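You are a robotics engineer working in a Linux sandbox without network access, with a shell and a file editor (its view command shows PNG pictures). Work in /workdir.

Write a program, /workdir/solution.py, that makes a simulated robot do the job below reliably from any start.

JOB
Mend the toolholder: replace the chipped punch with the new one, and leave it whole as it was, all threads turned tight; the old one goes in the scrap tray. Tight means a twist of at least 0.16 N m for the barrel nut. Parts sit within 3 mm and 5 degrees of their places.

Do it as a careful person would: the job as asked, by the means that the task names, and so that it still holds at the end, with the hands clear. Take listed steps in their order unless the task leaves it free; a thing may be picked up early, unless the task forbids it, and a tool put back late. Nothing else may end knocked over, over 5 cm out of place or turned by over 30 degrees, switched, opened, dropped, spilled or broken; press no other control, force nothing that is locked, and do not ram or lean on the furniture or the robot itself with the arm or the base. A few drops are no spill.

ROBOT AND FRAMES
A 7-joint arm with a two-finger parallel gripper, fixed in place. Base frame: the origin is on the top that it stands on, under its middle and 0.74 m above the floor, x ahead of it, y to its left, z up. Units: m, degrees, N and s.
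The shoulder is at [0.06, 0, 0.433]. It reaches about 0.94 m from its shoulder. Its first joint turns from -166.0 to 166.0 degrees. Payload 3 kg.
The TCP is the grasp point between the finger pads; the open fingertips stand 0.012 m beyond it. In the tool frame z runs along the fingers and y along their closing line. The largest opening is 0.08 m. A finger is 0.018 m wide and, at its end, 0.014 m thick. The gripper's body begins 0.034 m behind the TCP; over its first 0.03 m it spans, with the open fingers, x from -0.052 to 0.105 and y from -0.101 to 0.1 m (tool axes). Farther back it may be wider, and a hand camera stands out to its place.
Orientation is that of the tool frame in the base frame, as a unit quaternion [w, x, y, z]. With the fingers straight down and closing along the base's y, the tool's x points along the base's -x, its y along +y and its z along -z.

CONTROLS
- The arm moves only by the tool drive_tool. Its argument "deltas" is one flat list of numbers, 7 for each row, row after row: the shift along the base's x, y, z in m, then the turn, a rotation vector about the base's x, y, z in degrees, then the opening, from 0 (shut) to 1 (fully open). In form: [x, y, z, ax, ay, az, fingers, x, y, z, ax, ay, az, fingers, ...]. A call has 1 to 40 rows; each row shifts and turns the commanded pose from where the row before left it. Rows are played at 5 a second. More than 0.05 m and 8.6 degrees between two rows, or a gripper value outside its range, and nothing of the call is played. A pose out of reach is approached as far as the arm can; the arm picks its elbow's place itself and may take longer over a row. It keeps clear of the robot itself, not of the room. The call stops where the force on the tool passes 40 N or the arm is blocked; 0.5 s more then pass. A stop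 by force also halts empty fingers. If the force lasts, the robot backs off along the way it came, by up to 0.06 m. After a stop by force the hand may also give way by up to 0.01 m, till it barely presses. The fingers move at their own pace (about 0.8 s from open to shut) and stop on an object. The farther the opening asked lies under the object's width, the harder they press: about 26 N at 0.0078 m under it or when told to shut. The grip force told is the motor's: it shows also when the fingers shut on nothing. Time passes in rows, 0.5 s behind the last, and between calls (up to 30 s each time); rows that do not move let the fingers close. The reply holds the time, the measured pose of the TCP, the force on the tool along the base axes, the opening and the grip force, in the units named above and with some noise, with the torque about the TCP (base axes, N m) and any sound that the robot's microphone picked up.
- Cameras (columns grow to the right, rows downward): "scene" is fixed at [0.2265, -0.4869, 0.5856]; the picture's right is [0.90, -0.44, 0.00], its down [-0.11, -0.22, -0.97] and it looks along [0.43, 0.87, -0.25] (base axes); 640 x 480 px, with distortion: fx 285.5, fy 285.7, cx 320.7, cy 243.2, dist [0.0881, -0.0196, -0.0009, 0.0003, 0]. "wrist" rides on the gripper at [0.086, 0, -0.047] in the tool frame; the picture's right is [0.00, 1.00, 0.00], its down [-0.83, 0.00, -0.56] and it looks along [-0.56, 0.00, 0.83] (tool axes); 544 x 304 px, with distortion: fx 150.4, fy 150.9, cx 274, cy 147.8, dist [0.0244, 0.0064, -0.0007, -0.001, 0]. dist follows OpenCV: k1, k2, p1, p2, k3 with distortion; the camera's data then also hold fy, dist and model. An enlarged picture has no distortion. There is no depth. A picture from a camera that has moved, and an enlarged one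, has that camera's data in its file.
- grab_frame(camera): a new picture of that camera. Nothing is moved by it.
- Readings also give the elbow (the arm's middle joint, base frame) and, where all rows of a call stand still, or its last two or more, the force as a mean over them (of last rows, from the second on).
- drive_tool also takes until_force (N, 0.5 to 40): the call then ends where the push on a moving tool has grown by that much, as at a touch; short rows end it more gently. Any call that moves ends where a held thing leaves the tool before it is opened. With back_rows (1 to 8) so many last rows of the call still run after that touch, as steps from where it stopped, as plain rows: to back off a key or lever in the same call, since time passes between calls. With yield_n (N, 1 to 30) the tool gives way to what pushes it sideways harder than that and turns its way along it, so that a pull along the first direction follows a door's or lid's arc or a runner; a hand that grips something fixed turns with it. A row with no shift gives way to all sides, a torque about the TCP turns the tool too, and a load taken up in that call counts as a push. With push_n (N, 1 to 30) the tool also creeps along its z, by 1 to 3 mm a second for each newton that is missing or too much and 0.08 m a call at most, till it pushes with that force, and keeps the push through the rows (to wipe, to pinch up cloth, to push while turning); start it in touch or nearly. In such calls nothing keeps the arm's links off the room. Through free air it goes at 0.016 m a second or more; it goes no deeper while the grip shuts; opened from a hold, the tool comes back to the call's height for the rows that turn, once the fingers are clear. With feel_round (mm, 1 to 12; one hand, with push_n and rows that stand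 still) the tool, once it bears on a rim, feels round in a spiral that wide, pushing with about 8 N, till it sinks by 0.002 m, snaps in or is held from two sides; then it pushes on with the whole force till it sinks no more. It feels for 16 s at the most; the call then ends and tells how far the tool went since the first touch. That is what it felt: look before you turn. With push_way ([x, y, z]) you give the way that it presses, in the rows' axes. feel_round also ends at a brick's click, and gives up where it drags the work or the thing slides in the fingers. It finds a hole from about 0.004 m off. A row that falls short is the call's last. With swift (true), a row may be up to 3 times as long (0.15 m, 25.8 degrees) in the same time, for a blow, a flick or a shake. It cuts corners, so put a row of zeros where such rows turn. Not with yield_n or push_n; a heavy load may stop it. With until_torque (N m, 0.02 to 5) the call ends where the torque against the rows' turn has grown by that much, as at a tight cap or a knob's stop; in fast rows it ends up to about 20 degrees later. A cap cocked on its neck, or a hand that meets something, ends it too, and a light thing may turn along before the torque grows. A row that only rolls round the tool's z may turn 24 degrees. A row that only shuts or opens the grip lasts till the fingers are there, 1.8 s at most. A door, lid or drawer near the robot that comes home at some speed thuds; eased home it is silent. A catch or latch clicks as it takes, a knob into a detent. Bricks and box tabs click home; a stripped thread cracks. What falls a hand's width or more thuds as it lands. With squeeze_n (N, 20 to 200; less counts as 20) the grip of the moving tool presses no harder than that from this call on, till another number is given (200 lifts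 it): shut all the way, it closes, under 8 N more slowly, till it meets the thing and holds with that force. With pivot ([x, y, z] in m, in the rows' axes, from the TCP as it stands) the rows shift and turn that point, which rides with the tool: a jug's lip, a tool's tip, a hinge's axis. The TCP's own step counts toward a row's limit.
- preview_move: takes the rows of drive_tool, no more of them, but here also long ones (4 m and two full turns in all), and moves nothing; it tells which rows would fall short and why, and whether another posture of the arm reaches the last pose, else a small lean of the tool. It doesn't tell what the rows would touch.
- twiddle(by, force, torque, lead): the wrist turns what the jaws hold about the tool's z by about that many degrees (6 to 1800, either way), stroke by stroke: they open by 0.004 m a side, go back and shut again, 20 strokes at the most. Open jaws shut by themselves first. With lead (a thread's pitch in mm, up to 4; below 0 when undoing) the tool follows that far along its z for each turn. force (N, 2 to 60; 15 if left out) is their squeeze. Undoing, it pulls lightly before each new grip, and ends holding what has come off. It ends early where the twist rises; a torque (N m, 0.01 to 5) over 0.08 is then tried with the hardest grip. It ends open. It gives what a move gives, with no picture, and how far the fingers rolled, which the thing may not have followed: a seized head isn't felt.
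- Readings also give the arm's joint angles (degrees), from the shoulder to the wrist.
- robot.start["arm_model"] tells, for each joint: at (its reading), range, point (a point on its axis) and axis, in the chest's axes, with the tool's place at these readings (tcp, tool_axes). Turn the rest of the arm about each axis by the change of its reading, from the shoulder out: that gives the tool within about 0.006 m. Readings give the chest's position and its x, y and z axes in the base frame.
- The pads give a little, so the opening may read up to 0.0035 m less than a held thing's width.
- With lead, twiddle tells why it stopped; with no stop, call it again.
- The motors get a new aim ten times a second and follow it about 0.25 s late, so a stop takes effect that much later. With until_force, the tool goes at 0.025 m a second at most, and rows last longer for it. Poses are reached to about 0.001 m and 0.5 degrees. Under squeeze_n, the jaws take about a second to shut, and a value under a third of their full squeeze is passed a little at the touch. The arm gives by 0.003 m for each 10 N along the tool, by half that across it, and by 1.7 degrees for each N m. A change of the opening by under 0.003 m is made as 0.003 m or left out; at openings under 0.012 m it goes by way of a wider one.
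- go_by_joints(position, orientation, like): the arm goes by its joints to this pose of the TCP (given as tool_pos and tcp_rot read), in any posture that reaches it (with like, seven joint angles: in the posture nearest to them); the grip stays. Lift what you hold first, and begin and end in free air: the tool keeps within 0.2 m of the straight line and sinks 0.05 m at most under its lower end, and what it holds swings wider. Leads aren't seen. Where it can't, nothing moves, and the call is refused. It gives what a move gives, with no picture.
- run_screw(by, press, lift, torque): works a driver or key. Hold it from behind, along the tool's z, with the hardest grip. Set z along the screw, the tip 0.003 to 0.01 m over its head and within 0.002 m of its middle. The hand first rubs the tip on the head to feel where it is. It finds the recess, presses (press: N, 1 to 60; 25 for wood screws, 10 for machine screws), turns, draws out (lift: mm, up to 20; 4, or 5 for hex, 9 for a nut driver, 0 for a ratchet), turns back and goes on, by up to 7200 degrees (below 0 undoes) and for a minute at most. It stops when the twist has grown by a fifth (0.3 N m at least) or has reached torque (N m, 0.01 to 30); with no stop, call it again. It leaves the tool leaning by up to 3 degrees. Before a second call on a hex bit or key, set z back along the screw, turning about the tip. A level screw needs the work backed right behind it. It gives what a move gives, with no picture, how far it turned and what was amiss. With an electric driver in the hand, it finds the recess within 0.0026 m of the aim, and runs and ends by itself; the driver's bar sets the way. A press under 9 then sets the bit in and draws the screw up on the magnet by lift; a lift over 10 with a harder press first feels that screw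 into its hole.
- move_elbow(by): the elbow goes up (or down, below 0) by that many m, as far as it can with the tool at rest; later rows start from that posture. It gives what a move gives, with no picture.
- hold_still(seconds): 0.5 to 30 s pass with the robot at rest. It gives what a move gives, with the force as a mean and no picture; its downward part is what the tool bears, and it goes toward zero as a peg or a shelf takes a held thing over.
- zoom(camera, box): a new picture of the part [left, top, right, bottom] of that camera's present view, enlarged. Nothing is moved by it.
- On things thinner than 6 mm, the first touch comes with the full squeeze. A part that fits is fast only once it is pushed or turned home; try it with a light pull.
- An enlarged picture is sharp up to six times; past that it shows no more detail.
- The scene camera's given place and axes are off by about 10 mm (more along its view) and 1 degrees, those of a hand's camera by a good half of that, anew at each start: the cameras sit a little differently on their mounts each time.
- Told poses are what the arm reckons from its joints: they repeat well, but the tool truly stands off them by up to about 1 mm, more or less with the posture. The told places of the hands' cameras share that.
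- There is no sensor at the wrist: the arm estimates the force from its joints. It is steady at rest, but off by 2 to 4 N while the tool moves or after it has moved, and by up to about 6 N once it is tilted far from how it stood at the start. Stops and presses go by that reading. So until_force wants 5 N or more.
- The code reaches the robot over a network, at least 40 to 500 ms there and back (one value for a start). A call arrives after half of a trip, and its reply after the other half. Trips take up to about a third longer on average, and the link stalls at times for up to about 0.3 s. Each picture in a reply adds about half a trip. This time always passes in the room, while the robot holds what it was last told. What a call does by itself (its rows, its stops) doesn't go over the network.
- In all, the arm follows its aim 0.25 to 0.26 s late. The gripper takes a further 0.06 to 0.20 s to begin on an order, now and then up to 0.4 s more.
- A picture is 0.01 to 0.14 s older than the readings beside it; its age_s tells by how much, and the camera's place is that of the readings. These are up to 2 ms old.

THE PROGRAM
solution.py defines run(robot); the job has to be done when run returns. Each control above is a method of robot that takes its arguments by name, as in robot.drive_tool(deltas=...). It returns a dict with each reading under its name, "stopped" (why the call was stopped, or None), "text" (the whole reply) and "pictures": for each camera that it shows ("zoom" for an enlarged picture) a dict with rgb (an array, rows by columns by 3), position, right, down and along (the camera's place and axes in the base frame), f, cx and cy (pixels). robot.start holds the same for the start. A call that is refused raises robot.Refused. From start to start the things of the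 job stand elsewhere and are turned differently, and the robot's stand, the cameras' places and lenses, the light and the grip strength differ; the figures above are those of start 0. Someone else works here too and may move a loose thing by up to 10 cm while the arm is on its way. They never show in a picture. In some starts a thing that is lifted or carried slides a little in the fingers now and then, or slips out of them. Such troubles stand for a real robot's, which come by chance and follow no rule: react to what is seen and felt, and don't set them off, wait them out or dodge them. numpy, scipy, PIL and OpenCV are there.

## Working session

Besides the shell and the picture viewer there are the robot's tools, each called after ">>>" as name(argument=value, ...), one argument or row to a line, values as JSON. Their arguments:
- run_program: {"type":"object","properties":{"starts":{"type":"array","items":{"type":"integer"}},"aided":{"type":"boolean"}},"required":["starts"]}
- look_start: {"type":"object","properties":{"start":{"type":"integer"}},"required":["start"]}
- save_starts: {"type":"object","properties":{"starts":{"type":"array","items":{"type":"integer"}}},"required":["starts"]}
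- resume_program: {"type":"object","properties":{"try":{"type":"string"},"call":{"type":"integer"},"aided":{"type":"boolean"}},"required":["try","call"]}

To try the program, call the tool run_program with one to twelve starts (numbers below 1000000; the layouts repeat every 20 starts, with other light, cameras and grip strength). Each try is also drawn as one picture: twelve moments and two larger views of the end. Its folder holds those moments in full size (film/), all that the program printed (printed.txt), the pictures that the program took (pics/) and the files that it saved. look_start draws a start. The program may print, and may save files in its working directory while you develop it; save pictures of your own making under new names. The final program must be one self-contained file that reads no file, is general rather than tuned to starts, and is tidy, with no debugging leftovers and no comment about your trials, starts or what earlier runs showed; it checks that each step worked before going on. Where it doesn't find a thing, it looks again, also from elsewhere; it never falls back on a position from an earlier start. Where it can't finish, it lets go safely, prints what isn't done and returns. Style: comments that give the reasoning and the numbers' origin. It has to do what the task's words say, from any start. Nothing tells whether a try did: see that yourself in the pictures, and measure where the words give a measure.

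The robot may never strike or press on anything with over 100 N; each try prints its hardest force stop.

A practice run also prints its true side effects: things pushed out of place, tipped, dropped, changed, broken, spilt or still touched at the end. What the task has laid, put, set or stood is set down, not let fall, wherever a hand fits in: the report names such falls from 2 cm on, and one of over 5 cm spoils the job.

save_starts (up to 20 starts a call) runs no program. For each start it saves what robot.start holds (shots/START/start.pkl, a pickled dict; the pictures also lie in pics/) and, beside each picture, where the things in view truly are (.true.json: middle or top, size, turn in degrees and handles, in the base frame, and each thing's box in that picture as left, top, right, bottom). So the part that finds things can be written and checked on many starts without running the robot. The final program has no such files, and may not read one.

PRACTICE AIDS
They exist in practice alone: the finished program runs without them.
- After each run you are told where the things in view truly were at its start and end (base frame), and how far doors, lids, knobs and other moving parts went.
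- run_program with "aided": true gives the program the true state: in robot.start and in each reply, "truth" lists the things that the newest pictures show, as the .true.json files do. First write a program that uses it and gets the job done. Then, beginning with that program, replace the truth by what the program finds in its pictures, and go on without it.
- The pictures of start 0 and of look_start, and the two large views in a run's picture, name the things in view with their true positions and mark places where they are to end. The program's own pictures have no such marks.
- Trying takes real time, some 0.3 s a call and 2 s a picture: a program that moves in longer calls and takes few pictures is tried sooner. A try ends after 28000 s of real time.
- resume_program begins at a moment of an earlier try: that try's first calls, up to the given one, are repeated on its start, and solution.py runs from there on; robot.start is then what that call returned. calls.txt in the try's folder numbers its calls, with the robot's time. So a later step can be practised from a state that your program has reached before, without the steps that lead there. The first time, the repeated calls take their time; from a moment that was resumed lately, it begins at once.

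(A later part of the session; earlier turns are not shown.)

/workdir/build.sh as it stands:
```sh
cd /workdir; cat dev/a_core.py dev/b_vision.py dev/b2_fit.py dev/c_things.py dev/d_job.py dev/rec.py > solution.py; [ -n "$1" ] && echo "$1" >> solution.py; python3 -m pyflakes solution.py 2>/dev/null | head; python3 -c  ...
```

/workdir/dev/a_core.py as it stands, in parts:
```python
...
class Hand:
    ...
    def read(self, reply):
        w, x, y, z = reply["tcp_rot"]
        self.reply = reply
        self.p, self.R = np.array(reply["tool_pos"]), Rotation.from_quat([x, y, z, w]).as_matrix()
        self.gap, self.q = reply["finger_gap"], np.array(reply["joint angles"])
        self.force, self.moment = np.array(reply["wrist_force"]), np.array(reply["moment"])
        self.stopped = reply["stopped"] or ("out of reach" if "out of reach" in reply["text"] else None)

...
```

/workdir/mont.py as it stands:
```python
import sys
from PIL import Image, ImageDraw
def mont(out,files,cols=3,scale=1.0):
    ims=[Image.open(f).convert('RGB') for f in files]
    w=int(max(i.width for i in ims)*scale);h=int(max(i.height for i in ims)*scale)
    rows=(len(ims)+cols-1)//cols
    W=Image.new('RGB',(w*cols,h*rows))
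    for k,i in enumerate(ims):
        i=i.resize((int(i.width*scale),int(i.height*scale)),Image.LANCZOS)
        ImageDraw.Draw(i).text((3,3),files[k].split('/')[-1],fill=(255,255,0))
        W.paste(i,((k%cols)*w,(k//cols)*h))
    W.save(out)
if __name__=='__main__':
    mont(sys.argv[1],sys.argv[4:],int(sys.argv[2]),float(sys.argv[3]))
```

```bash
cd /workdir && cat dev/dry.py
```

```text
# dry run of the planning with random fallen poses: dry.py drops seeds layouts...
import sys, os, traceback
os.environ['OMP_NUM_THREADS']='1'; os.environ['OPENBLAS_NUM_THREADS']='1'
exec(open('/workdir/dev/offjob.py').read())
LOG=[]
class Stuck(Exception): pass
def note(*a):
    LOG.append(a)
    if a[0]=='TROUBLE' and [str(b[1]) for b in LOG if b[0]=='TROUBLE'][-5:].count(str(a[1]))==5 and str(a[1])!='drop': raise Stuck()
def base(n):
    f='/tmp/job%d.pkl'%n
    return offjob(('019_start%d' if n<12 else '020_start%d')%n,n)[0]
def dry(n,seed,drops,force=None):
    LOG.clear(); job=base(n); h=job.hand; K=h.kinematics; rng=np.random.default_rng(1000*seed+n); S=dict(drops=0,true={},steps=[],gap=0)
    class R_:
        class Refused(Exception): pass
        def preview_move(s,deltas): return dict(text='ok')
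        def go_by_joints(s,**k): h.q=np.array(k['like']); h.p,h.R=K.forward(h.q)[:2]; return None
    h.robot=R_(); h.read=lambda r:None
    def play(poses,free=True,**k):
        for p,yaw,tilt,o in poses: h.q=K.solve(p,attitude(yaw,tilt),h.q,6)[0]
        h.p=h.goal=h.aim=p; h.R=h.aim_R=attitude(yaw,tilt); h.yaw,h.tilt,h.opening=yaw,tilt,o; h.gap=o or S['gap']; h.stopped=None; return True
    h.play=play; play([(at_height(job.holder,.2),job.facing,0,.08)]*5); h.q=K.posture(h.p,h.yaw,0)[0]
    job.seen_in_place=lambda part,view=None:True; job.check_hold=lambda:None; job.unscrew=lambda:None
    job.tighten=lambda:setattr(job,'twist',.3)
    job.lower_to_touch=lambda p,force=8:h.move(p)
    job.seen_in_holder=lambda part:True
    def search(part):
        if part in S['true']: job.mark(part,*S['true'].pop(part))
    job.search=search; po=job.pull_out
    def pull(part):
        f0=part.foot; po(part)
        if part.foot is not f0:
            a=part.axis if abs(part.axis[2])>.9 else unit(heading(rng.uniform(0,360))+UP*part.axis[2]); S['true'][part]=(at_height(part.foot,0)-at_height(part.shape.height/2*a,part.lowest(a)),a); S['steps'].append('PULL')
    job.pull_out=pull
    def scrap():
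        floor=at_height(job.tray,.004); h.move(job.hover(floor,.06,lambda spot:job.placing(spot,job.laying_slants(),yaws=[job.tray[2]+e+s for e in (0,180) for s in (0,-12,12,-24,24)]))); job.let_go(floor,.08)
    job.scrap=scrap; fetch=job.fetch
    def f(part):
        S['gap']=part.width; fetch(part); S['steps'].append(part.name.split()[-1][:3]+('' if part.axis is UP else '/%.0f'%job.lean))
        if S['drops']<drops and (part.name==force if force else rng.random()<.25):
            S['drops']+=1; kind=rng.choice(['lie','lie','up','inv']) if part in job.rings else 'lie'; kind='up' if kind=='inv' and part.shape.bore else kind
            for _ in range(1000):
                a=UP if kind=='up' else -UP if kind=='inv' else unit(heading(rng.uniform(0,360))-UP*{'stripper nose':.26,'chipped punch':.05,'new punch':.05}.get(part.name,0))
                m=at_height(h.p,0)+np.r_[rng.normal(0,.07,2),0]; foot=m-at_height(part.shape.height/2*a,part.lowest(a)); o=part.outline(foot,a)
                others=job.room.points([part.name]); others=others[np.linalg.norm(others-m,axis=1)<.15]
                if job.is_free(o,part).all() and (not len(others) or np.linalg.norm(o[:,None]-others,axis=2).min()>.005) and np.hypot(*(m-job.tray*[1,1,0])[:2])>.045: break
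            S['true'][part]=(foot,a); S['steps'].append('DROP:%s@%s'%(kind,m[:2].round(2))); h.gap=0; raise Trouble('drop')
    job.fetch=f; job.survey=lambda:None; t=time.time()
    try: job.mend(); res='ok'
    except (Trouble,Stuck,GivenUp) as e: res='FAIL'
    except Exception: res=traceback.format_exc()
    tr=[str(a[1]) for a in LOG if a[0]=='TROUBLE' and str(a[1])!='drop']
    rooms=[a[2][0] for a in LOG if a[0] in('plan','plan grip') and a[2]]
    return job,'%2d/%d %s %.0fs minroom %.0f | %s | %s'%(n,seed,res,time.time()-t,1000*min(rooms,default=0),' '.join(S['steps'][:30]),{k[-32:]:tr.count(k) for k in set(tr)})
def w(a): return dry(*a)[1]
if __name__=='__main__':
    from multiprocessing import Pool
    drops=int(sys.argv[1]); force=sys.argv[4] if len(sys.argv)>4 else None
    with Pool(2) as P:
        for r in P.imap(w,[(n,s,drops,force) for s in eval(sys.argv[2]) for n in eval(sys.argv[3])]): print(r,flush=True)
```

```bash
cd /workdir && sed -i 's/lambda p,force=8:h.move(p)/lambda p,force=8,leeway=0:h.move(p)/' dev/dry.py && (python3 dev/dry.py 0 "[0]" "range(20)" 2>&1 | cut -c1-110 | tail -25); sh build.sh; tail -3 solution.py
```

```text
 0/0 ok 10s minroom 11 | nut nos spr col pun pun col spr nos nut | {}
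 1/0 ok 14s minroom 11 | nut nos spr col pun pun col spr nos nut | {}
 2/0 ok 11s minroom 12 | nut nos spr col pun pun col spr nos nut | {}
 3/0 ok 9s minroom 11 | nut nos spr col pun pun col spr nos nut | {}
 4/0 ok 20s minroom 7 | nut nos spr col pun pun col spr nos nut | {}
 5/0 ok 12s minroom 11 | nut nos spr col pun pun col spr nos nut | {}
 6/0 ok 9s minroom 12 | nut nos spr col pun pun col spr nos nut | {}
 7/0 ok 10s minroom 12 | nut nos spr col pun pun col spr nos nut | {}
 8/0 ok 11s minroom 7 | nut nos spr col pun pun col spr nos nut | {}
 9/0 ok 8s minroom 2 | nut nos spr col pun pun col spr nos nut | {}
10/0 ok 9s minroom 11 | nut nos spr col pun pun col spr nos nut | {}
11/0 ok 12s minroom 10 | nut nos spr col pun pun col spr nos nut | {}
12/0 ok 8s minroom 10 | nut nos spr col pun pun col spr nos nut | {}
13/0 ok 13s minroom 11 | nut nos spr col pun pun col spr nos nut | {}
14/0 ok 9s minroom 11 | nut nos spr col pun pun col spr nos nut | {}
15/0 ok 9s minroom 11 | nut nos spr col pun pun col spr nos nut | {}
16/0 ok 9s minroom 11 | nut nos spr col pun pun col spr nos nut | {}
17/0 ok 14s minroom 12 | nut nos spr col pun pun col spr nos nut | {}
18/0 ok 11s minroom 12 | nut nos spr col pun pun col spr nos nut | {}
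19/0 ok 13s minroom 11 | nut nos spr col pun pun col spr nos nut | {}
        try: keep('last',JOBS[0].eye.look())
        except Exception: pass
        dump()
```

>>> run_program(
  starts=[312,313,314,315,316,317,318,319,302,304,306,311],
  aided=true,
)

```text
start 312: the program ran to its end; ended at 519 s after 315 calls; force stops 0; side effects: none; picture: runs/038_start312/film.png
truly, at the start (base frame, m): new punch middle [0.398, 0.629, 0.05], turned 68.0 degrees; stripper nose middle [0.219, 0.552, 0.088], turned 45.0 degrees; barrel nut middle [0.219, 0.552, 0.06], turned 45.0 degrees; chipped punch middle [0.219, 0.552, 0.071], turned 45.0 degrees; unit scrap top [0.136, 0.602, 0.004], turned -123.0 degrees; scrap tray middle [0.136, 0.602, 0.014], turned -123.0 degrees; punch block middle [0.407, 0.651, 0.011], turned 68.0 degrees
truly, at the end (base frame, m): new punch middle [0.219, 0.552, 0.071], turned 68.0 degrees; stripper nose middle [0.219, 0.551, 0.088], turned 72.0 degrees; barrel nut middle [0.219, 0.552, 0.06], turned 135.0 degrees; chipped punch middle [0.136, 0.595, 0.011], turned -32.0 degrees; unit scrap top [0.136, 0.602, 0.004], turned -123.0 degrees; scrap tray middle [0.136, 0.602, 0.014], turned -123.0 degrees; leaflet middle [0.053, 0.775, 0.133], turned 45.0 degrees; punch block middle [0.407, 0.651, 0.011], turned 68.0 degrees
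0 U ; 217 T the stripper nose is not where it was; 230 U ; 235 U ; Done: punch replaced, barrel nut tightened with about 0.46 N m.

start 313: the program ran to its end; ended at 529 s after 284 calls; force stops 0; side effects: none; picture: runs/038_start313/film.png
truly, at the start (base frame, m): new punch middle [0.456, 0.725, 0.05], turned 58.0 degrees; stripper nose middle [0.255, 0.587, 0.088], turned 45.0 degrees; barrel nut middle [0.255, 0.587, 0.06], turned 45.0 degrees; chipped punch middle [0.255, 0.587, 0.071], turned 45.0 degrees; unit scrap top [0.381, 0.56, 0.004], turned 98.0 degrees; scrap tray middle [0.381, 0.56, 0.014], turned 98.0 degrees
truly, at the end (base frame, m): new punch middle [0.254, 0.587, 0.071], turned 148.0 degrees; stripper nose middle [0.255, 0.587, 0.087], turned 34.0 degrees; barrel nut middle [0.255, 0.587, 0.06], turned 109.0 degrees; chipped punch middle [0.376, 0.542, 0.011], turned 12.0 degrees; unit scrap top [0.381, 0.56, 0.004], turned 98.0 degrees; scrap tray middle [0.381, 0.56, 0.014], turned 98.0 degrees; leaflet middle [0.106, 0.845, 0.133], turned 48.0 degrees; punch block middle [0.469, 0.745, 0.011], turned 58.0 degrees
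0 U ; Done: punch replaced, barrel nut tightened with about 0.25 N m.

start 314: the simulator could not run this start; take another

start 315: the program ran to its end; ended at 540 s after 280 calls; force stops 0; side effects: none; picture: runs/038_start315/film.png
truly, at the start (base frame, m): new punch middle [0.272, 0.758, 0.05], turned 39.0 degrees; stripper nose middle [0.184, 0.587, 0.088], turned 45.0 degrees; barrel nut middle [0.184, 0.587, 0.06], turned 45.0 degrees; chipped punch middle [0.184, 0.587, 0.071], turned 45.0 degrees; unit scrap top [0.367, 0.662, 0.004], turned -113.0 degrees
truly, at the end (base frame, m): new punch middle [0.184, 0.587, 0.071], turned 22.0 degrees; stripper nose middle [0.184, 0.587, 0.087], turned -35.0 degrees; barrel nut middle [0.184, 0.587, 0.06], turned -147.0 degrees; chipped punch middle [0.363, 0.661, 0.011], turned 156.0 degrees; unit scrap top [0.367, 0.662, 0.004], turned -113.0 degrees; leaflet middle [0.006, 0.745, 0.133], turned 55.0 degrees; scrap tray middle [0.367, 0.662, 0.014], turned -113.0 degrees; punch block middle [0.29, 0.773, 0.011], turned 39.0 degrees
0 U ; Done: punch replaced, barrel nut tightened with about 0.47 N m.

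start 316: the program ran to its end; ended at 642 s after 437 calls; force stops 0; side effects: none; picture: runs/038_start316/film.png
truly, at the start (base frame, m): new punch middle [0.196, 0.73, 0.05], turned 38.0 degrees; stripper nose middle [0.184, 0.587, 0.088], turned 45.0 degrees; barrel nut middle [0.184, 0.587, 0.06], turned 45.0 degrees; unit scrap top [0.385, 0.651, 0.004], turned 78.0 degrees; screw shank middle [-0.262, 0.325, 0.024], turned 45.0 degrees; punch plate middle [-0.163, 0.29, 0.011], turned 45.0 degrees; guide bush middle [-0.103, 0.23, 0.012], turned 45.0 degrees; leaflet middle [-0.043, 0.727, 0.133], turned 43.0 degrees; leaflet middle [-0.505, 0.328, 0.133], turned 45.0 degrees; guide bush middle [-0.149, 0.184, 0.012], turned 45.0 degrees
truly, at the end (base frame, m): new punch middle [0.184, 0.587, 0.071], turned 38.0 degrees; stripper nose middle [0.184, 0.587, 0.087], turned 58.0 degrees; barrel nut middle [0.184, 0.587, 0.06], turned -106.0 degrees; chipped punch middle [0.384, 0.65, 0.011], turned 168.0 degrees; unit scrap top [0.385, 0.651, 0.004], turned 78.0 degrees; punch block middle [0.215, 0.744, 0.011], turned 38.0 degrees; leaflet middle [-0.043, 0.727, 0.133], turned 43.0 degrees; scrap tray middle [0.385, 0.651, 0.014], turned 78.0 degrees
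0 U ; 121 T a part slipped out of the fingers; 217 T the stripper spring is not where it was; 266 T the stripper spring has to be gripped anew; 316 T a part slipped out of the fingers; 356 T the stripper nose has to be gripped anew; Done: punch replaced, barrel nut tightened with about 0.36 N m.

start 317: the program ran to its end; ended at 488 s after 289 calls; force stops 0; side effects: none; picture: runs/038_start317/film.png
truly, at the start (base frame, m): new punch middle [0.319, 0.792, 0.05], turned 62.0 degrees; barrel nut middle [0.219, 0.622, 0.06], turned 45.0 degrees; unit scrap top [0.384, 0.632, 0.004], turned 14.0 degrees; screw shank middle [-0.226, 0.361, 0.024], turned 45.0 degrees; punch plate middle [-0.127, 0.325, 0.011], turned 45.0 degrees; guide bush middle [-0.067, 0.265, 0.012], turned 45.0 degrees; guide bush middle [-0.113, 0.219, 0.012], turned 45.0 degrees; die shoe middle [-0.255, 0.148, 0.013], turned 45.0 degrees; leaflet middle [-0.469, 0.363, 0.133], turned 45.0 degrees
truly, at the end (base frame, m): new punch middle [0.219, 0.623, 0.071], turned -180.0 degrees; stripper nose middle [0.219, 0.622, 0.087], turned 5.0 degrees; barrel nut middle [0.219, 0.622, 0.06], turned 175.0 degrees; chipped punch middle [0.38, 0.63, 0.011], turned 121.0 degrees; unit scrap top [0.384, 0.632, 0.004], turned 14.0 degrees; leaflet middle [0.038, 0.79, 0.133], turned 53.0 degrees; scrap tray middle [0.384, 0.632, 0.014], turned 14.0 degrees; punch block middle [0.33, 0.814, 0.011], turned 62.0 degrees
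0 U ; Done: punch replaced, barrel nut tightened with about 0.28 N m.

start 318: the program ran to its end; ended at 452 s after 279 calls; force stops 0; side effects: none; picture: runs/038_start318/film.png
truly, at the start (base frame, m): new punch middle [0.276, 0.752, 0.05], turned 61.0 degrees; stripper nose middle [0.184, 0.587, 0.088], turned 45.0 degrees; barrel nut middle [0.184, 0.587, 0.06], turned 45.0 degrees; chipped punch middle [0.184, 0.587, 0.071], turned 45.0 degrees; unit scrap top [0.276, 0.565, 0.004], turned 43.0 degrees; scrap tray middle [0.276, 0.565, 0.014], turned 43.0 degrees
truly, at the end (base frame, m): new punch middle [0.184, 0.587, 0.071], turned 72.0 degrees; stripper nose middle [0.184, 0.587, 0.087], turned -65.0 degrees; barrel nut middle [0.184, 0.587, 0.06], turned -128.0 degrees; chipped punch middle [0.256, 0.573, 0.011], turned -47.0 degrees; unit scrap top [0.276, 0.565, 0.004], turned 43.0 degrees; scrap tray middle [0.276, 0.565, 0.014], turned 43.0 degrees; leaflet middle [-0.051, 0.728, 0.133], turned 43.0 degrees; punch block middle [0.288, 0.773, 0.011], turned 61.0 degrees
0 U ; Done: punch replaced, barrel nut tightened with about 0.35 N m.

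start 319: the program ran to its end; ended at 552 s after 285 calls; force stops 0; side effects: none; picture: runs/038_start319/film.png
truly, at the start (base frame, m): new punch middle [0.285, 0.754, 0.05], turned 41.0 degrees; stripper nose middle [0.184, 0.587, 0.088], turned 45.0 degrees; barrel nut middle [0.184, 0.587, 0.06], turned 45.0 degrees; chipped punch middle [0.184, 0.587, 0.071], turned 45.0 degrees; unit scrap top [0.342, 0.614, 0.004], turned 56.0 degrees; scrap tray middle [0.342, 0.614, 0.014], turned 56.0 degrees
truly, at the end (base frame, m): new punch middle [0.184, 0.587, 0.071], turned 40.0 degrees; stripper nose middle [0.184, 0.587, 0.087], turned -56.0 degrees; barrel nut middle [0.184, 0.587, 0.06], turned -126.0 degrees; chipped punch middle [0.347, 0.611, 0.011], turned 149.0 degrees; leaflet middle [0.098, 0.81, 0.133], turned 37.0 degrees; scrap tray middle [0.342, 0.614, 0.014], turned 56.0 degrees; punch block middle [0.303, 0.77, 0.011], turned 41.0 degrees
0 U ; Done: punch replaced, barrel nut tightened with about 0.42 N m.

start 302: the program ran to its end; ended at 475 s after 276 calls; force stops 0; side effects: none; picture: runs/038_start302/film.png
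truly, at the start (base frame, m): new punch middle [0.294, 0.747, 0.05], turned 47.0 degrees; stripper nose middle [0.184, 0.587, 0.088], turned 45.0 degrees; barrel nut middle [0.184, 0.587, 0.06], turned 45.0 degrees; chipped punch middle [0.184, 0.587, 0.071], turned 45.0 degrees; unit scrap top [0.378, 0.601, 0.004], turned 33.0 degrees; leaflet middle [0.041, 0.789, 0.133], turned 39.0 degrees; guide bush middle [-0.103, 0.23, 0.012], turned 45.0 degrees; scrap tray middle [0.378, 0.601, 0.014], turned 33.0 degrees
truly, at the end (base frame, m): new punch middle [0.184, 0.587, 0.071], turned 48.0 degrees; stripper nose middle [0.184, 0.587, 0.087], turned -66.0 degrees; barrel nut middle [0.184, 0.587, 0.06], turned -106.0 degrees; chipped punch middle [0.394, 0.578, 0.011], turned -61.0 degrees; unit scrap top [0.378, 0.601, 0.004], turned 33.0 degrees; leaflet middle [0.041, 0.789, 0.133], turned 39.0 degrees; scrap tray middle [0.378, 0.601, 0.014], turned 33.0 degrees; punch block middle [0.31, 0.764, 0.011], turned 47.0 degrees
0 U ; Done: punch replaced, barrel nut tightened with about 0.47 N m.

start 304: the program ran to its end; ended at 576 s after 289 calls; force stops 0; side effects: none; picture: runs/038_start304/film.png
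truly, at the start (base frame, m): new punch middle [0.332, 0.66, 0.05], turned 18.0 degrees; barrel nut middle [0.184, 0.516, 0.06], turned 45.0 degrees; unit scrap top [0.323, 0.46, 0.004], turned -99.0 degrees; scrap tray middle [0.323, 0.46, 0.014], turned -99.0 degrees
truly, at the end (base frame, m): new punch middle [0.184, 0.516, 0.071], turned 18.0 degrees; stripper nose middle [0.184, 0.516, 0.087], turned 45.0 degrees; barrel nut middle [0.184, 0.516, 0.06], turned -117.0 degrees; chipped punch middle [0.32, 0.451, 0.011], turned 151.0 degrees; unit scrap top [0.323, 0.46, 0.004], turned -99.0 degrees; scrap tray middle [0.323, 0.46, 0.014], turned -99.0 degrees; leaflet middle [0.063, 0.755, 0.133], turned 51.0 degrees; punch block middle [0.355, 0.667, 0.011], turned 18.0 degrees
0 U ; 73 T the arm was stopped on its way (stopped in row 11: the arm w; 73 U ; Done: punch replaced, barrel nut tightened with about 0.25 N m.

start 306: the program ran to its end; ended at 591 s after 316 calls; force stops 0; side effects: none; picture: runs/038_start306/film.png
truly, at the start (base frame, m): new punch middle [0.327, 0.659, 0.05], turned 58.0 degrees; stripper nose middle [0.29, 0.552, 0.088], turned 45.0 degrees; barrel nut middle [0.29, 0.552, 0.06], turned 45.0 degrees; unit scrap top [0.451, 0.483, 0.004], turned 44.0 degrees; screw shank middle [-0.156, 0.29, 0.024], turned 45.0 degrees; punch plate middle [-0.057, 0.255, 0.011], turned 45.0 degrees; leaflet middle [-0.399, 0.292, 0.133], turned 45.0 degrees; guide bush middle [0.003, 0.194, 0.012], turned 45.0 degrees
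truly, at the end (base frame, m): new punch middle [0.29, 0.552, 0.071], turned 58.0 degrees; stripper nose middle [0.29, 0.552, 0.087], turned 35.0 degrees; barrel nut middle [0.29, 0.552, 0.06], turned 134.0 degrees; chipped punch middle [0.447, 0.478, 0.011], turned 137.0 degrees; unit scrap top [0.451, 0.483, 0.004], turned 44.0 degrees; punch block middle [0.34, 0.68, 0.011], turned 58.0 degrees; scrap tray middle [0.451, 0.483, 0.014], turned 44.0 degrees; leaflet middle [0.213, 0.819, 0.133], turned 42.0 degrees
0 U ; 248 T a part slipped out of the fingers; Done: punch replaced, barrel nut tightened with about 0.38 N m.

start 311: the program ran to its end; ended at 539 s after 278 calls; force stops 0; side effects: none; picture: runs/038_start311/film.png
truly, at the start (base frame, m): new punch middle [0.259, 0.642, 0.05], turned 42.0 degrees; stripper nose middle [0.184, 0.516, 0.088], turned 45.0 degrees; barrel nut middle [0.184, 0.516, 0.06], turned 45.0 degrees; chipped punch middle [0.184, 0.516, 0.071], turned 45.0 degrees; unit scrap top [0.341, 0.504, 0.004], turned 31.0 degrees; scrap tray middle [0.341, 0.504, 0.014], turned 31.0 degrees
truly, at the end (base frame, m): new punch middle [0.184, 0.516, 0.071], turned 92.0 degrees; stripper nose middle [0.184, 0.516, 0.087], turned 34.0 degrees; barrel nut middle [0.184, 0.516, 0.06], turned 54.0 degrees; chipped punch middle [0.34, 0.5, 0.011], turned 133.0 degrees; unit scrap top [0.341, 0.504, 0.004], turned 31.0 degrees; leaflet middle [0.049, 0.676, 0.133], turned 41.0 degrees; scrap tray middle [0.341, 0.504, 0.014], turned 31.0 degrees; punch block middle [0.277, 0.658, 0.011], turned 43.0 degrees
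0 U ; Done: punch replaced, barrel nut tightened with about 0.45 N m.
```

```bash
cd /workdir; cat /tmp/lg.sh; grep -n "" runs/038_start304/log.txt | sed -n 18,45p | cut -c1-220; for d in runs/038_* runs/037_*; do echo $d $(grep -E "tighten|twist" $d/log.txt | tail -5 | awk '{ if ($3=="twist") printf "[TW %s %s %s] ", $4,$5,$6; else printf "(%s %s) ", $4,$5}'); done
```

```text
# lg.sh run lo hi
awk -v lo=$2 -v hi=$3 '{ if ($1 ~ /^[0-9]+$/) n=$1; if (n>=lo && n<=hi) print }' /workdir/runs/$1/log.txt | grep -v "preview refuses\| fallen \|  truth\|MOVED.*leaflet" | cut -c1-${4:-190}
18: 60 125.7 unscrew 900 0.11 [ 1.3 -0.8 -3.4] None
19: 64 133.5 unscrew 1080 -0.19 [-1.2 -0.7 -0.1] None
20: 68 142.2 unscrew 1260 0.02 [-1.1  0.1 -2.4] None
21:          truth barrel nut [0.184, 0.517, 0.154] tilt 0 yaw -134.0
22: 71 148.1 held barrel nut foot [-0.6603 -0.1405 50.2672] lean 0.1807 change [-0.6603 -0.1405 -0.1324  0.1807] like 0.81 gap 0.0416
23: 71 148.1 plan barrel nut (0.02145379344687452, 210.0, 0.1806772848755544)
24:      STOP 73 stopped in row 11: the arm was blocked (arm near the robot's body); the commanded pose is now the measured one 0.0416 [0.0773, 0.3094, 0.1764]
25: 73 153.1 TROUBLE the arm was stopped on its way (stopped in row 11: the arm was blocked (arm near the robot's body); the commanded pose is now the measured one)
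26: 73 153.1 parking barrel nut [-0.055   0.4855  0.    ] (0.014533622155814023, 220.0, 0)
27: 73 153.1 plan barrel nut (0.019720788619572254, 220.00000000000003, 0.1806772848755544)
28: 73 153.1 UNWIND [ -6.8   6.4  83.5 169.7 -35.   11.6 -99.5]
29: 75 159.7 by joints refused [ 77.3835  -7.4119   7.4014 128.7932   1.1193  58.5652 -45.8574]
30: 76 159.7 by joints refused [ 77.3835  -7.4119   7.4014 128.7932   1.1193  58.5652 -45.8574]
31: 77 163.4 by joints [ 13.8  24.1  74.4 143.3 -15.9  66.2 -70.1] None
32: 78 166.4 by joints [ 75.5  -7.4   9.2 128.7   1.5  58.8 -46.2] None
33:          truth barrel nut [-0.056, 0.486, 0.06] tilt 0 yaw -126.0
34: 82 176.6 held barrel nut foot [-0.8634 -0.1687 50.3221] lean 0.2544 change [-0.2031 -0.0282  0.055   0.0737] like 0.80 gap 0.0416
35: 85 183.6 touch barrel nut [-0.3784 -0.2264  0.2745] stopped in row 7: the force on the tool changed by [-0.4  1.  -1.3]
36:          truth barrel nut [-0.056, 0.486, 0.029] tilt 0 yaw -126.0
37: 88 186.3 sight barrel nut [-0.0547  0.4854  0.0001] moved [ 0.3207 -0.116   0.0887] like 0.77
38:          truth stripper nose [0.184, 0.516, 0.087] tilt 0 yaw 45.0
39: 91 191.9 fitted stripper nose [-0.7583  0.348  -0.5459] like 0.74
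40:          truth new punch [0.332, 0.66, 0.05] tilt 0 yaw 18.0
41: 94 195.7 sight new punch [0.3324 0.6589 0.0098] moved [-0.6247 -0.6317 -0.2169] like 0.78
42: 94 195.7 plan grip stripper nose (0.024970000000000003, 219.99999999999997, 0, 0.036000000000000004, 0.0185) 1
43: 99 204.9 gripped stripper nose 0.0194 42.8 [0.1203 0.6557 0.8   ] None
44:          truth stripper nose [0.184, 0.516, 0.134] tilt 1 yaw 45.0
45:101 207.1 held stripper nose foot [-1.5042  0.0157 19.2102] lean 0.1094 change [-0.9916 -0.4114 -0.0893  0.1094] like 0.76 gap 0.0194
runs/038_start302 (566.9 -0.19) (746.9 -0.06) (926.9 -0.2) (1080 -0.25) [TW 0.29 -0.18 0.47]
runs/038_start304 (558.3 -0.05) (738.3 0) (918.3 0.03) (1063 -0.26) [TW 0.16 -0.09 0.25]
runs/038_start306 (630.3 0.06) (810.3 0.11) (990.3 -0.02) (1081 -0.26) [TW 0.4 0.02 0.38]
runs/038_start311 (548.6 0.24) (728.6 0.1) (908.6 0.2) (1069 0.17) [TW 0.67 0.22 0.45]
runs/038_start312 (680.8 0.04) (860.8 -0.04) (1041 0.07) (1067 -0.28) [TW 0.42 -0.04 0.46]
runs/038_start313 (603.6 0.11) (783.6 -0.05) (963.6 -0.03) (1069 -0.28) [TW 0.3 0.05 0.25]
runs/038_start314
runs/038_start315 (606.9 0) (786.9 0.02) (966.9 0.13) (1074 -0.17) [TW 0.55 0.08 0.47]
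runs/038_start316 (567.2 0.07) (747.2 0.01) (927.2 0.1) (1076 -0.15) [TW 0.34 -0.02 0.36]
runs/038_start317 (649.1 0.02) (829.1 0.04) (1009 -0.11) (1065 -0.02) [TW 0.41 0.13 0.28]
runs/038_start318 (726.4 -0.06) (906.4 -0.1) (1066 -0.04) (1084 -0.32) [TW 0.18 -0.17 0.35]
runs/038_start319 (727.1 0.08) (907.1 -0.05) (1067 0.16) (1078 -0.21) [TW 0.32 -0.1 0.42]
runs/037_start300 (935.7 0.06) (1096 0.12) [TW -0.11 -0.11 0] (1169 -0.01) [TW 0.33 0.06 0.27]
runs/037_start301 (620.1 -0.08) (800.1 -0.15) (980.1 -0.06) (1077 -0.14) [TW 0.5 0.02 0.48]
runs/037_start302
runs/037_start303 (687.1 0) (867.1 0.07) (1047 -0.19) (1207 0.17) [TW 0.27 -0.01 0.28]
runs/037_start304
runs/037_start305 (561.7 0.06) (741.7 -0.03) (921.7 0.13) (1082 0.46) [TW 0.34 -0.07 0.41]
runs/037_start306
runs/037_start307 (568.1 -0.17) (748.1 -0.03) (928.1 -0.07) (1065 -0.03) [TW 0.37 0.01 0.36]
runs/037_start308 (629.3 0.04) (809.3 -0.07) (989.3 0.25) (1059 0.02) [TW 0.71 0.15 0.56]
runs/037_start309 (609.7 0.06) (789.7 0.09) (969.7 0.31) (1073 -0.14) [TW 0.52 0.21 0.31]
runs/037_start310 (694.4 -0.12) (874.4 -0.19) (1054 -0.15) (1072 -0.43) [TW 0.21 -0.13 0.34]
runs/037_start311 (558.2 0.29) (738.2 0.16) (918.2 0.24) (1064 0.02) [TW 0.47 0.14 0.33]
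```

```bash
cd /workdir && ls -la --time-style=full-iso runs/038_start314 runs/038_start316 | head -40; for d in runs/038_*; do echo $d $(stat -c %y $d/printed.txt 2>/dev/null | cut -c12-19) $(stat -c %y $d/log.txt 2>/dev/null| cut -c12-19); done; tail -5 runs/038_start314/* 2>/dev/null | cut -c1-200 | head -40
```

```text
runs/038_start314:
total 160
drwxr-xr-x   4 agent agent  4096 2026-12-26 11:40:32.668569863 +0000 .
drwxr-xr-x 128 agent agent  4096 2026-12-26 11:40:33.360569888 +0000 ..
drwxr-xr-x   2 agent agent 20480 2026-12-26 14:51:52.743357917 +0000 .link
-rw-r--r--   1 agent agent 19778 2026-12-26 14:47:56.888980830 +0000 log.txt
drwxr-xr-x   2 agent agent  4096 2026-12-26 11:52:38.480240242 +0000 pics
-rw-r--r--   1 agent agent   444 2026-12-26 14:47:56.888980830 +0000 printed.txt
-rw-r--r--   1 agent agent 99299 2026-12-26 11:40:31.320232614 +0000 solution.py

runs/038_start316:
total 47652
drwxr-xr-x   4 agent agent     4096 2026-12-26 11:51:34.592594055 +0000 .
drwxr-xr-x 128 agent agent     4096 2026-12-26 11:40:33.360569888 +0000 ..
-rw-r--r--   1 agent agent     9514 1970-01-01 00:00:00.000000000 +0000 calls.txt
drwxr-xr-x   2 agent agent     4096 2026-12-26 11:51:34.552594054 +0000 film
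-rw-r--r--   1 agent agent  1354573 1970-01-01 00:00:00.000000000 +0000 film.png
-rw-r--r--   1 agent agent    21761 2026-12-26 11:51:12.724593256 +0000 log.txt
drwxr-xr-x   2 agent agent    12288 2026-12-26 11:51:14.570146813 +0000 pics
-rw-r--r--   1 agent agent      297 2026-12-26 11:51:12.724593256 +0000 printed.txt
-rw-r--r--   1 agent agent 47264461 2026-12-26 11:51:14.596593324 +0000 shots.pkl
-rw-r--r--   1 agent agent    99299 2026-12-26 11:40:08.868562402 +0000 solution.py
runs/038_start302 11:48:34 11:48:34
runs/038_start304 11:50:28 11:50:28
runs/038_start306 11:50:52 11:50:52
runs/038_start311 11:49:53 11:49:53
runs/038_start312 11:49:04 11:49:04
runs/038_start313 11:49:00 11:49:00
runs/038_start314 14:47:56 14:47:56
runs/038_start315 11:49:21 11:49:21
runs/038_start316 11:51:12 11:51:12
runs/038_start317 11:49:04 11:49:04
runs/038_start318 11:48:38 11:48:38
runs/038_start319 11:49:24 11:49:24
```

```bash
cd /workdir && cat runs/038_start314/printed.txt; echo; tail -60 runs/038_start314/log.txt | cut -c1-230; ls -la --time-style=full-iso runs/038_start314/pics | tail -5; ls -la --time-style=full-iso runs/038_start314/.link | head; ls runs/038_start314/.link | wc -l
```

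```text
0 U ; 222 T the new punch does not go on; 228 T something is in the way on the mat; 234 T something is in the way on the mat; 240 T something is in the way on the mat; 246 T something is in the way on the mat; 252 T something is in the way on the mat; 258 T something is in the way on the mat; Not done (too many mishaps). Left to do: fit the new punch, fit the punch collar, fit the stripper spring, fit the stripper nose, fit the barrel nut.

256 458.1 held new punch foot [-8.3114 -0.057  54.1005] lean 8.046 change [-8.3672  0.0341 -1.5997  8.0464] like 0.06 gap 0.0111
258 462.4 touch new punch [-0.3185 -0.0758 10.5997] stopped in row 9: the force on the tool changed by [ 1.7  0.1 -0.4]
258 462.4 TROUBLE something is in the way on the mat
258 462.4 TROUBLE no room on the mat for the new punch
258 462.4 TROUBLE no room on the mat for the new punch
258 462.4 TROUBLE no room on the mat for the new punch
258 462.4 TROUBLE no room on the mat for the new punch
258 462.4 TROUBLE no room on the mat for the new punch
258 462.4 TROUBLE no room on the mat for the new punch
258 462.4 TROUBLE no room on the mat for the new punch
258 462.4 TROUBLE no room on the mat for the new punch
258 462.4 TROUBLE no room on the mat for the new punch
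258 462.4 TROUBLE no room on the mat for the new punch
258 462.4 TROUBLE no room on the mat for the new punch
258 462.4 TROUBLE no room on the mat for the new punch
258 462.4 TROUBLE no room on the mat for the new punch
258 462.4 TROUBLE no room on the mat for the new punch
258 462.4 TROUBLE no room on the mat for the new punch
258 462.4 TROUBLE no room on the mat for the new punch
258 462.4 TROUBLE no room on the mat for the new punch
258 462.4 TROUBLE no room on the mat for the new punch
258 462.4 TROUBLE no room on the mat for the new punch
258 462.4 TROUBLE no room on the mat for the new punch
258 462.4 TROUBLE no room on the mat for the new punch
258 462.4 TROUBLE no room on the mat for the new punch
258 462.4 TROUBLE no room on the mat for the new punch
258 462.4 TROUBLE no room on the mat for the new punch
258 462.4 TROUBLE no room on the mat for the new punch
258 462.4 TROUBLE no room on the mat for the new punch
258 462.4 TROUBLE no room on the mat for the new punch
258 462.4 TROUBLE no room on the mat for the new punch
258 462.4 TROUBLE no room on the mat for the new punch
258 462.4 TROUBLE no room on the mat for the new punch
258 462.4 TROUBLE no room on the mat for the new punch
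258 462.4 TROUBLE no room on the mat for the new punch
258 462.4 TROUBLE no room on the mat for the new punch
258 462.4 TROUBLE no room on the mat for the new punch
258 462.4 TROUBLE no room on the mat for the new punch
258 462.4 TROUBLE no room on the mat for the new punch
258 462.4 TROUBLE no room on the mat for the new punch
258 462.4 TROUBLE no room on the mat for the new punch
258 462.4 TROUBLE no room on the mat for the new punch
258 462.4 TROUBLE no room on the mat for the new punch
258 462.4 TROUBLE no room on the mat for the new punch
258 462.4 TROUBLE no room on the mat for the new punch
258 462.4 TROUBLE no room on the mat for the new punch
258 462.4 TROUBLE no room on the mat for the new punch
258 462.4 TROUBLE no room on the mat for the new punch
258 462.4 TROUBLE no room on the mat for the new punch
258 462.4 TROUBLE no room on the mat for the new punch
258 462.4 TROUBLE no room on the mat for the new punch
Traceback (most recent call last):
  File "solution.py", line 1726, in run
    job.mend()
    ~~~~~~~~^^
  File "solution.py", line 1708, in mend
    raise GivenUp("too many mishaps")
<run_path>.GivenUp: too many mishaps

258 462.4 GIVEN UP too many mishaps
-rw-r--r-- 1 agent agent 230506 1970-01-01 00:00:00.000000000 +0000 283_zoom.png
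-rw-r--r-- 1 agent agent    200 1970-01-01 00:00:00.000000000 +0000 289_zoom.json
-rw-r--r-- 1 agent agent 233278 1970-01-01 00:00:00.000000000 +0000 289_zoom.png
-rw-r--r-- 1 agent agent    201 1970-01-01 00:00:00.000000000 +0000 296_zoom.json
-rw-r--r-- 1 agent agent 241104 1970-01-01 00:00:00.000000000 +0000 296_zoom.png
total 2104
drwxr-xr-x 2 agent agent 20480 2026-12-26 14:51:52.743357917 +0000 .
drwxr-xr-x 4 agent agent  4096 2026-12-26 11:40:32.668569863 +0000 ..
-rw-r--r-- 1 agent agent  2275 1970-01-01 00:00:00.000000000 +0000 answer0
-rw-r--r-- 1 agent agent  1597 1970-01-01 00:00:00.000000000 +0000 answer1
-rw-r--r-- 1 agent agent  1611 1970-01-01 00:00:00.000000000 +0000 answer10
-rw-r--r-- 1 agent agent  2037 1970-01-01 00:00:00.000000000 +0000 answer100
-rw-r--r-- 1 agent agent  2033 1970-01-01 00:00:00.000000000 +0000 answer101
-rw-r--r-- 1 agent agent  2025 1970-01-01 00:00:00.000000000 +0000 answer102
-rw-r--r-- 1 agent agent  2031 1970-01-01 00:00:00.000000000 +0000 answer103
520
```

```bash
cd /workdir; awk '{ if ($1 ~ /^[0-9]+$/) n=$1; if (n>=150 && n<=240) print }' runs/038_start314/log.txt | grep -v "preview refuses" | cut -c1-220; ls runs/038_start314/pics | grep png | tail -22 | tr '\n' ' '
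```

```text
151 252.9 tray [ 0.4158  0.6836 40.8925]
151 252.9 grey in tray 776
151 252.9 plan grip new punch (0.024998773844359987, 39.999999999999986, 0, 0.028, 0.056) 1
          truth new punch [0.23, 0.665, 0.05] tilt 0 yaw 64.0
154 256.3 sight new punch [0.2308 0.6662 0.0098] moved [ 1.0319  0.118  -0.2351] like 0.71
157 262.1 gripped new punch 0.0116 34.6 [-0.0165  0.1048 -0.3   ] None
          truth new punch [0.23, 0.665, 0.068] tilt 0 yaw 67.0
159 263.7 held new punch foot [ 0.2073  0.0747 55.572 ] lean -0.03798 change [ 0.1515  0.1658 -0.1283 -0.038 ] like 0.16 gap 0.0108
159 263.7 held new punch foot [-20.8087  -0.3484  53.9268] lean 24.07 change [-20.8645  -0.2573  -1.7735  24.0666] like 0.22 gap 0.0108
159 263.7 plan new punch (0.0245, -10.0, 0.0)
          truth new punch [0.219, 0.552, 0.077] tilt 0 yaw 17.0
163 270.8 held new punch foot [ 1.2597 -0.1669 57.2963] lean 0.01842 change [ 1.2039 -0.0757  1.596   0.0184] like 0.21 gap 0.0108
163 270.8 held new punch foot [ 8.4689 -0.1376 56.6527] lean -8.007 change [ 8.4131 -0.0464  0.9524 -8.0066] like 0.31 gap 0.0108
165 274.6 touch new punch [-0.2554 -0.1572 12.3997] stopped in row 5: the force on the tool changed by [ 2.  -1.2  0. ]
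166 275.8 touch new punch [ 0.2     0.5    12.3997] stopped in row 3: the force on the tool changed by [ 2.5 -0.8 -0.1]
167 277.1 touch new punch [-0.1    -0.4    12.3997] stopped in row 3: the force on the tool changed by [ 1.9 -0.8 -0.2]
168 277.9 plan new punch (0.024997875165589194, -9.999999999999986, 0.0)
          truth new punch [0.221, 0.551, 0.079] tilt 1 yaw 23.0
172 282.3 held new punch foot [ 1.0354 -0.191  57.6761] lean 0.08427 change [ 0.9796 -0.0999  1.9758  0.0843] like 0.25 gap 0.0111
172 282.3 held new punch foot [10.0539 -0.0866 58.3085] lean -8.019 change [ 9.998   0.0046  2.6082 -8.0193] like 0.40 gap 0.0111
174 285.4 touch new punch [-0.0205  0.4328 19.5997] stopped in row 3: the force on the tool changed by [ 1.  -0.8  2.1]
175 286.7 touch new punch [ 0.     -0.8    19.7997] stopped in row 3: the force on the tool changed by [ 1.4 -1.9  1. ]
176 287.9 touch new punch [ 0.      0.1    19.7997] stopped in row 3: the force on the tool changed by [ 1.2 -1.7  0. ]
177 288.8 plan new punch (0.02499673386371253, -10.0, 0.0)
          truth new punch [0.217, 0.552, 0.077] tilt 2 yaw 23.0
181 293.2 held new punch foot [ 1.3026 -0.4436 57.5326] lean 0.05349 change [ 1.2467 -0.3525  1.8323  0.0535] like 0.24 gap 0.0111
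181 293.2 held new punch foot [ 7.5396 -0.315  55.3563] lean -7.973 change [ 7.4838 -0.2238 -0.344  -7.9727] like 0.25 gap 0.0111
183 296.9 touch new punch [-0.591   0.5484 12.2997] stopped in row 5: the force on the tool changed by [ 4.  -0.3  0.4]
184 298.1 touch new punch [ 0.1     0.1    12.2997] stopped in row 3: the force on the tool changed by [ 3.5 -0.7  1.8]
185 299.4 touch new punch [ 1.2    -0.7    12.1997] stopped in row 3: the force on the tool changed by [ 3.3 -2.5  1.6]
186 300.2 plan new punch (0.0249987214261523, -10.000000000000014, 0.0)
          truth new punch [0.221, 0.553, 0.079] tilt 3 yaw 23.0
190 304.6 held new punch foot [ 0.0897 -0.3337 55.9877] lean 0.06042 change [ 0.0339 -0.2426  0.2874  0.0604] like 0.17 gap 0.0111
190 304.6 held new punch foot [-5.7757 -0.486  58.1485] lean 8.062 change [-5.8315 -0.3949  2.4482  8.0618] like 0.15 gap 0.0111
192 307.7 touch new punch [ 0.4342  0.0543 19.4997] stopped in row 3: the force on the tool changed by [ 2.  -0.7  0.7]
193 309.0 touch new punch [-0.3     0.3    19.4997] stopped in row 3: the force on the tool changed by [ 1.5 -1.1 -0.1]
194 310.4 touch new punch [ 0.2    -0.3    19.4997] stopped in row 3: the force on the tool changed by [ 0.6 -1.  -0.2]
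195 311.2 plan new punch (0.024999837107195305, -10.000000000000014, 0.0)
          truth new punch [0.22, 0.55, 0.079] tilt 4 yaw 23.0
199 315.6 held new punch foot [ 0.3599 -0.5247 56.2489] lean 0.06277 change [ 0.304  -0.4336  0.5486  0.0628] like 0.21 gap 0.0111
199 315.6 held new punch foot [-5.6689 -0.5182 58.0121] lean 8.012 change [-5.7247 -0.4271  2.3118  8.0124] like 0.16 gap 0.0111
201 319.0 touch new punch [ 0.0916  0.5099 18.9997] stopped in row 3: the force on the tool changed by [ 2.2 -0.4  0.5]
202 320.2 touch new punch [ 0.1    -0.8    19.2997] stopped in row 3: the force on the tool changed by [ 3.2 -0.9  2.5]
203 321.6 touch new punch [-0.3    -0.2    19.2997] stopped in row 4: the force on the tool changed by [ 0.8 -1.8  0.7]
204 322.5 plan new punch (0.02499869343212528, -10.0, 0.0)
          truth new punch [0.218, 0.553, 0.077] tilt 3 yaw 23.0
208 326.8 held new punch foot [ 0.6817 -0.4978 57.4094] lean 0.06173 change [ 0.6258 -0.4066  1.7091  0.0617] like 0.22 gap 0.0111
208 326.8 held new punch foot [-22.4682   0.0371  51.3417] lean 24.08 change [-22.524    0.1283  -4.3586  24.0785] like 0.25 gap 0.0111
210 330.1 touch new punch [-0.1982  0.1772 17.8997] stopped in row 3: the force on the tool changed by [ 0.7 -1.  -0.2]
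211 331.4 touch new punch [ 0.2    -0.3    17.5997] stopped in row 3: the force on the tool changed by [ 1.  -2.7  0.9]
212 332.6 touch new punch [-0.3    -0.3    17.2997] stopped in row 3: the force on the tool changed by [ 1.9 -0.8  0.7]
213 333.5 plan new punch (0.024998699620265536, -9.999999999999986, 0.0)
          truth new punch [0.219, 0.55, 0.079] tilt 3 yaw 23.0
217 337.9 held new punch foot [ 0.287  -0.3578 56.5736] lean 0.1309 change [ 0.2311 -0.2667  0.8733  0.1309] like 0.21 gap 0.0111
217 337.9 held new punch foot [-22.4719  -0.03    51.2128] lean 24.09 change [-22.5277   0.0612  -4.4875  24.0935] like 0.18 gap 0.0111
219 341.1 touch new punch [-0.1451 -0.1687 18.5997] stopped in row 3: the force on the tool changed by [ 1.2 -0.7  3.3]
220 342.4 touch new punch [ 0.      0.4    18.4997] stopped in row 3: the force on the tool changed by [ 1.6 -0.6  2.1]
221 343.7 touch new punch [-0.3    -0.2    18.8997] stopped in row 3: the force on the tool changed by [ 1.1 -0.4 -0.6]
222 344.6 TROUBLE the new punch does not go on
222 344.6 parking new punch [0.0198 0.4521 0.    ] (0.020329316477182585, 200.0, 0)
222 344.6 plan new punch (0.02061161034247542, 130.0, 0.0)
          truth new punch [0.019, 0.452, 0.061] tilt 3 yaw 164.0
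226 356.8 held new punch foot [-5.3666 -0.6205 62.3671] lean 0.01812 change [-5.4224 -0.5293  6.6668  0.0181] like 0.31 gap 0.0111
226 356.8 held new punch foot [-5.9788 -0.4874 58.1453] lean 8.022 change [-6.0347 -0.3962  2.445   8.0223] like 0.23 gap 0.0111
228 361.2 touch new punch [-0.5789  1.0386 10.7997] stopped in row 9: the force on the tool changed by [ 2.8 -1.9  0.3]
228 361.2 TROUBLE something is in the way on the mat
228 361.2 parking new punch [0.1098 0.3421 0.    ] (0.020746992624450403, 80.0, 0)
228 361.2 plan new punch (0.020841920182656085, 79.99999999999999, 0.0)
          truth new punch [0.109, 0.341, 0.061] tilt 2 yaw 114.0
232 371.3 held new punch foot [ 0.1851 -0.1904 56.3982] lean 0.05555 change [ 0.1293 -0.0992  0.6979  0.0556] like 0.32 gap 0.0111
232 371.3 held new punch foot [-7.1021 -0.2604 56.7829] lean 8.051 change [-7.158  -0.1692  1.0826  8.0508] like 0.19 gap 0.0111
234 375.6 touch new punch [ 0.9955  0.052  10.4997] stopped in row 9: the force on the tool changed by [ 2.6 -1.2  0.8]
234 375.6 TROUBLE something is in the way on the mat
234 375.6 parking new punch [0.0998 0.6021 0.    ] (0.02420184264950428, 160.0, 0)
234 375.6 plan new punch (0.024230268731782276, 150.0, 0.0)
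          truth new punch [0.1, 0.601, 0.061] tilt 0 yaw -177.0
238 386.1 held new punch foot [-2.5895 -0.1016 60.9579] lean -0.01734 change [-2.6453 -0.0105  5.2576 -0.0173] like 0.28 gap 0.0111
238 386.1 held new punch foot [-13.6682  -0.2959  56.3507] lean 16.02 change [-13.724   -0.2048   0.6504  16.0209] like 0.16 gap 0.0111
240 390.5 touch new punch [ 0.5093  0.4738 10.6997] stopped in row 9: the force on the tool changed by [0.9 0.3 1.2]
240 390.5 TROUBLE something is in the way on the mat
240 390.5 parking new punch [0.0398 0.3821 0.    ] (0.01856937308021207, 240.00000000000003, 0)
240 390.5 plan new punch (0.01905802973800401, 210.0, 0.0)
          truth new punch [0.04, 0.382, 0.062] tilt 1 yaw -117.0
148_zoom.png 154_zoom.png 161_zoom.png 169_zoom.png 173_zoom.png 175_wrist.png 181_zoom.png 184_zoom.png 190_zoom.png 194_zoom.png 204_zoom.png 214_zoom.png 224_zoom.png 233_zoom.png 243_zoom.png 252_zoom.png 262_zoom.png 269_zoom.png 276_zoom.png 283_zoom.png 289_zoom.png 296_zoom.png 
```

```bash
cd /workdir && grep -n "holder \[" runs/038_start314/log.txt | cut -c1-200; cat runs/038_start314/pics/184_zoom.json; ls runs/038_start314/pics | head -8; python3 - <<'E'
import pickle
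b=open('/workdir/runs/038_start314/.link/answer184','rb').read(); print(b[:1500])
E
python3 mont.py /tmp/a.png 3 1 runs/038_start314/pics/{181,184,190}_zoom.png
```

```text
4: 35  48.8 holder [ 0.2198  0.5521 44.8594] [ 0.0007 -0.0029  0.0015  0.0031  0.0092  0.0046] [0.8169 0.7397 0.8086 0.8352]
{"position": [0.1651, 0.611, 0.1688], "right": [-0.6463, 0.7631, -0.0008], "down": [0.6316, 0.5354, 0.5608], "along": [0.4284, 0.362, -0.8279], "f": 524.9, "cx": 283.4, "cy": 104.4, "age_s": 0.05}000_scene.json
000_scene.png
000_wrist.json
000_wrist.png
006_wrist.json
006_wrist.png
010_wrist.json
010_wrist.png
b'{"stopped": "stopped in row 3: the force on the tool changed by as much as was asked; the commanded pose now lies on the row\'s line, as far along as the tool got", "text": "clock: 298.1\\ntool_pos: [0.2172, 0.5532, 0.099]\\ntcp_rot: [-0.002, 0.086, 0.996, -0.002]\\nwrist_force: [3.5, -0.7, 1.8]\\nmoment: [0.13, 0.16, -0.05]\\nfinger_gap: 0.0111\\ngrip_force: 34.9\\njoint angles: [88.5, 39.9, -12.7, 117.7, 20.4, 24.7, 69.7]\\nelbow: [0.085, 0.2641, 0.6239]\\njoints allow a turn about the tool\'s z of: [70.0, -330.0]\\nchest position: [-0.0, -0.0, 0.4332]\\nchest axes: [[1.0, 0.0, 0.0], [0.0, 1.0, 0.0], [0.0, 0.0, 1.0]]\\nstopped in row 3: the force on the tool changed by as much as was asked; the commanded pose now lies on the row\'s line, as far along as the tool got", "clock": 298.1, "tool_pos": [0.2172, 0.5532, 0.099], "tcp_rot": [-0.002, 0.086, 0.996, -0.002], "wrist_force": [3.5, -0.7, 1.8], "moment": [0.13, 0.16, -0.05], "finger_gap": 0.0111, "grip_force": 34.9, "joint angles": [88.5, 39.9, -12.7, 117.7, 20.4, 24.7, 69.7], "elbow": [0.085, 0.2641, 0.6239], "joints allow a turn about the tool\'s z of": [70.0, -330.0], "chest position": [-0.0, -0.0, 0.4332], "chest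 axes": [[1.0, 0.0, 0.0], [0.0, 1.0, 0.0], [0.0, 0.0, 1.0]], "stopped in row 3": "the force on the tool changed by as much as was asked; the commanded pose now lies on the row\'s line, as far along as the tool got", "truth": [{"name": "new punch", "centre": [0.217, 0.552, 0.071], "size": [0.018, 0.018, 0.08], "yaw": 23.0, "tilt"'
```

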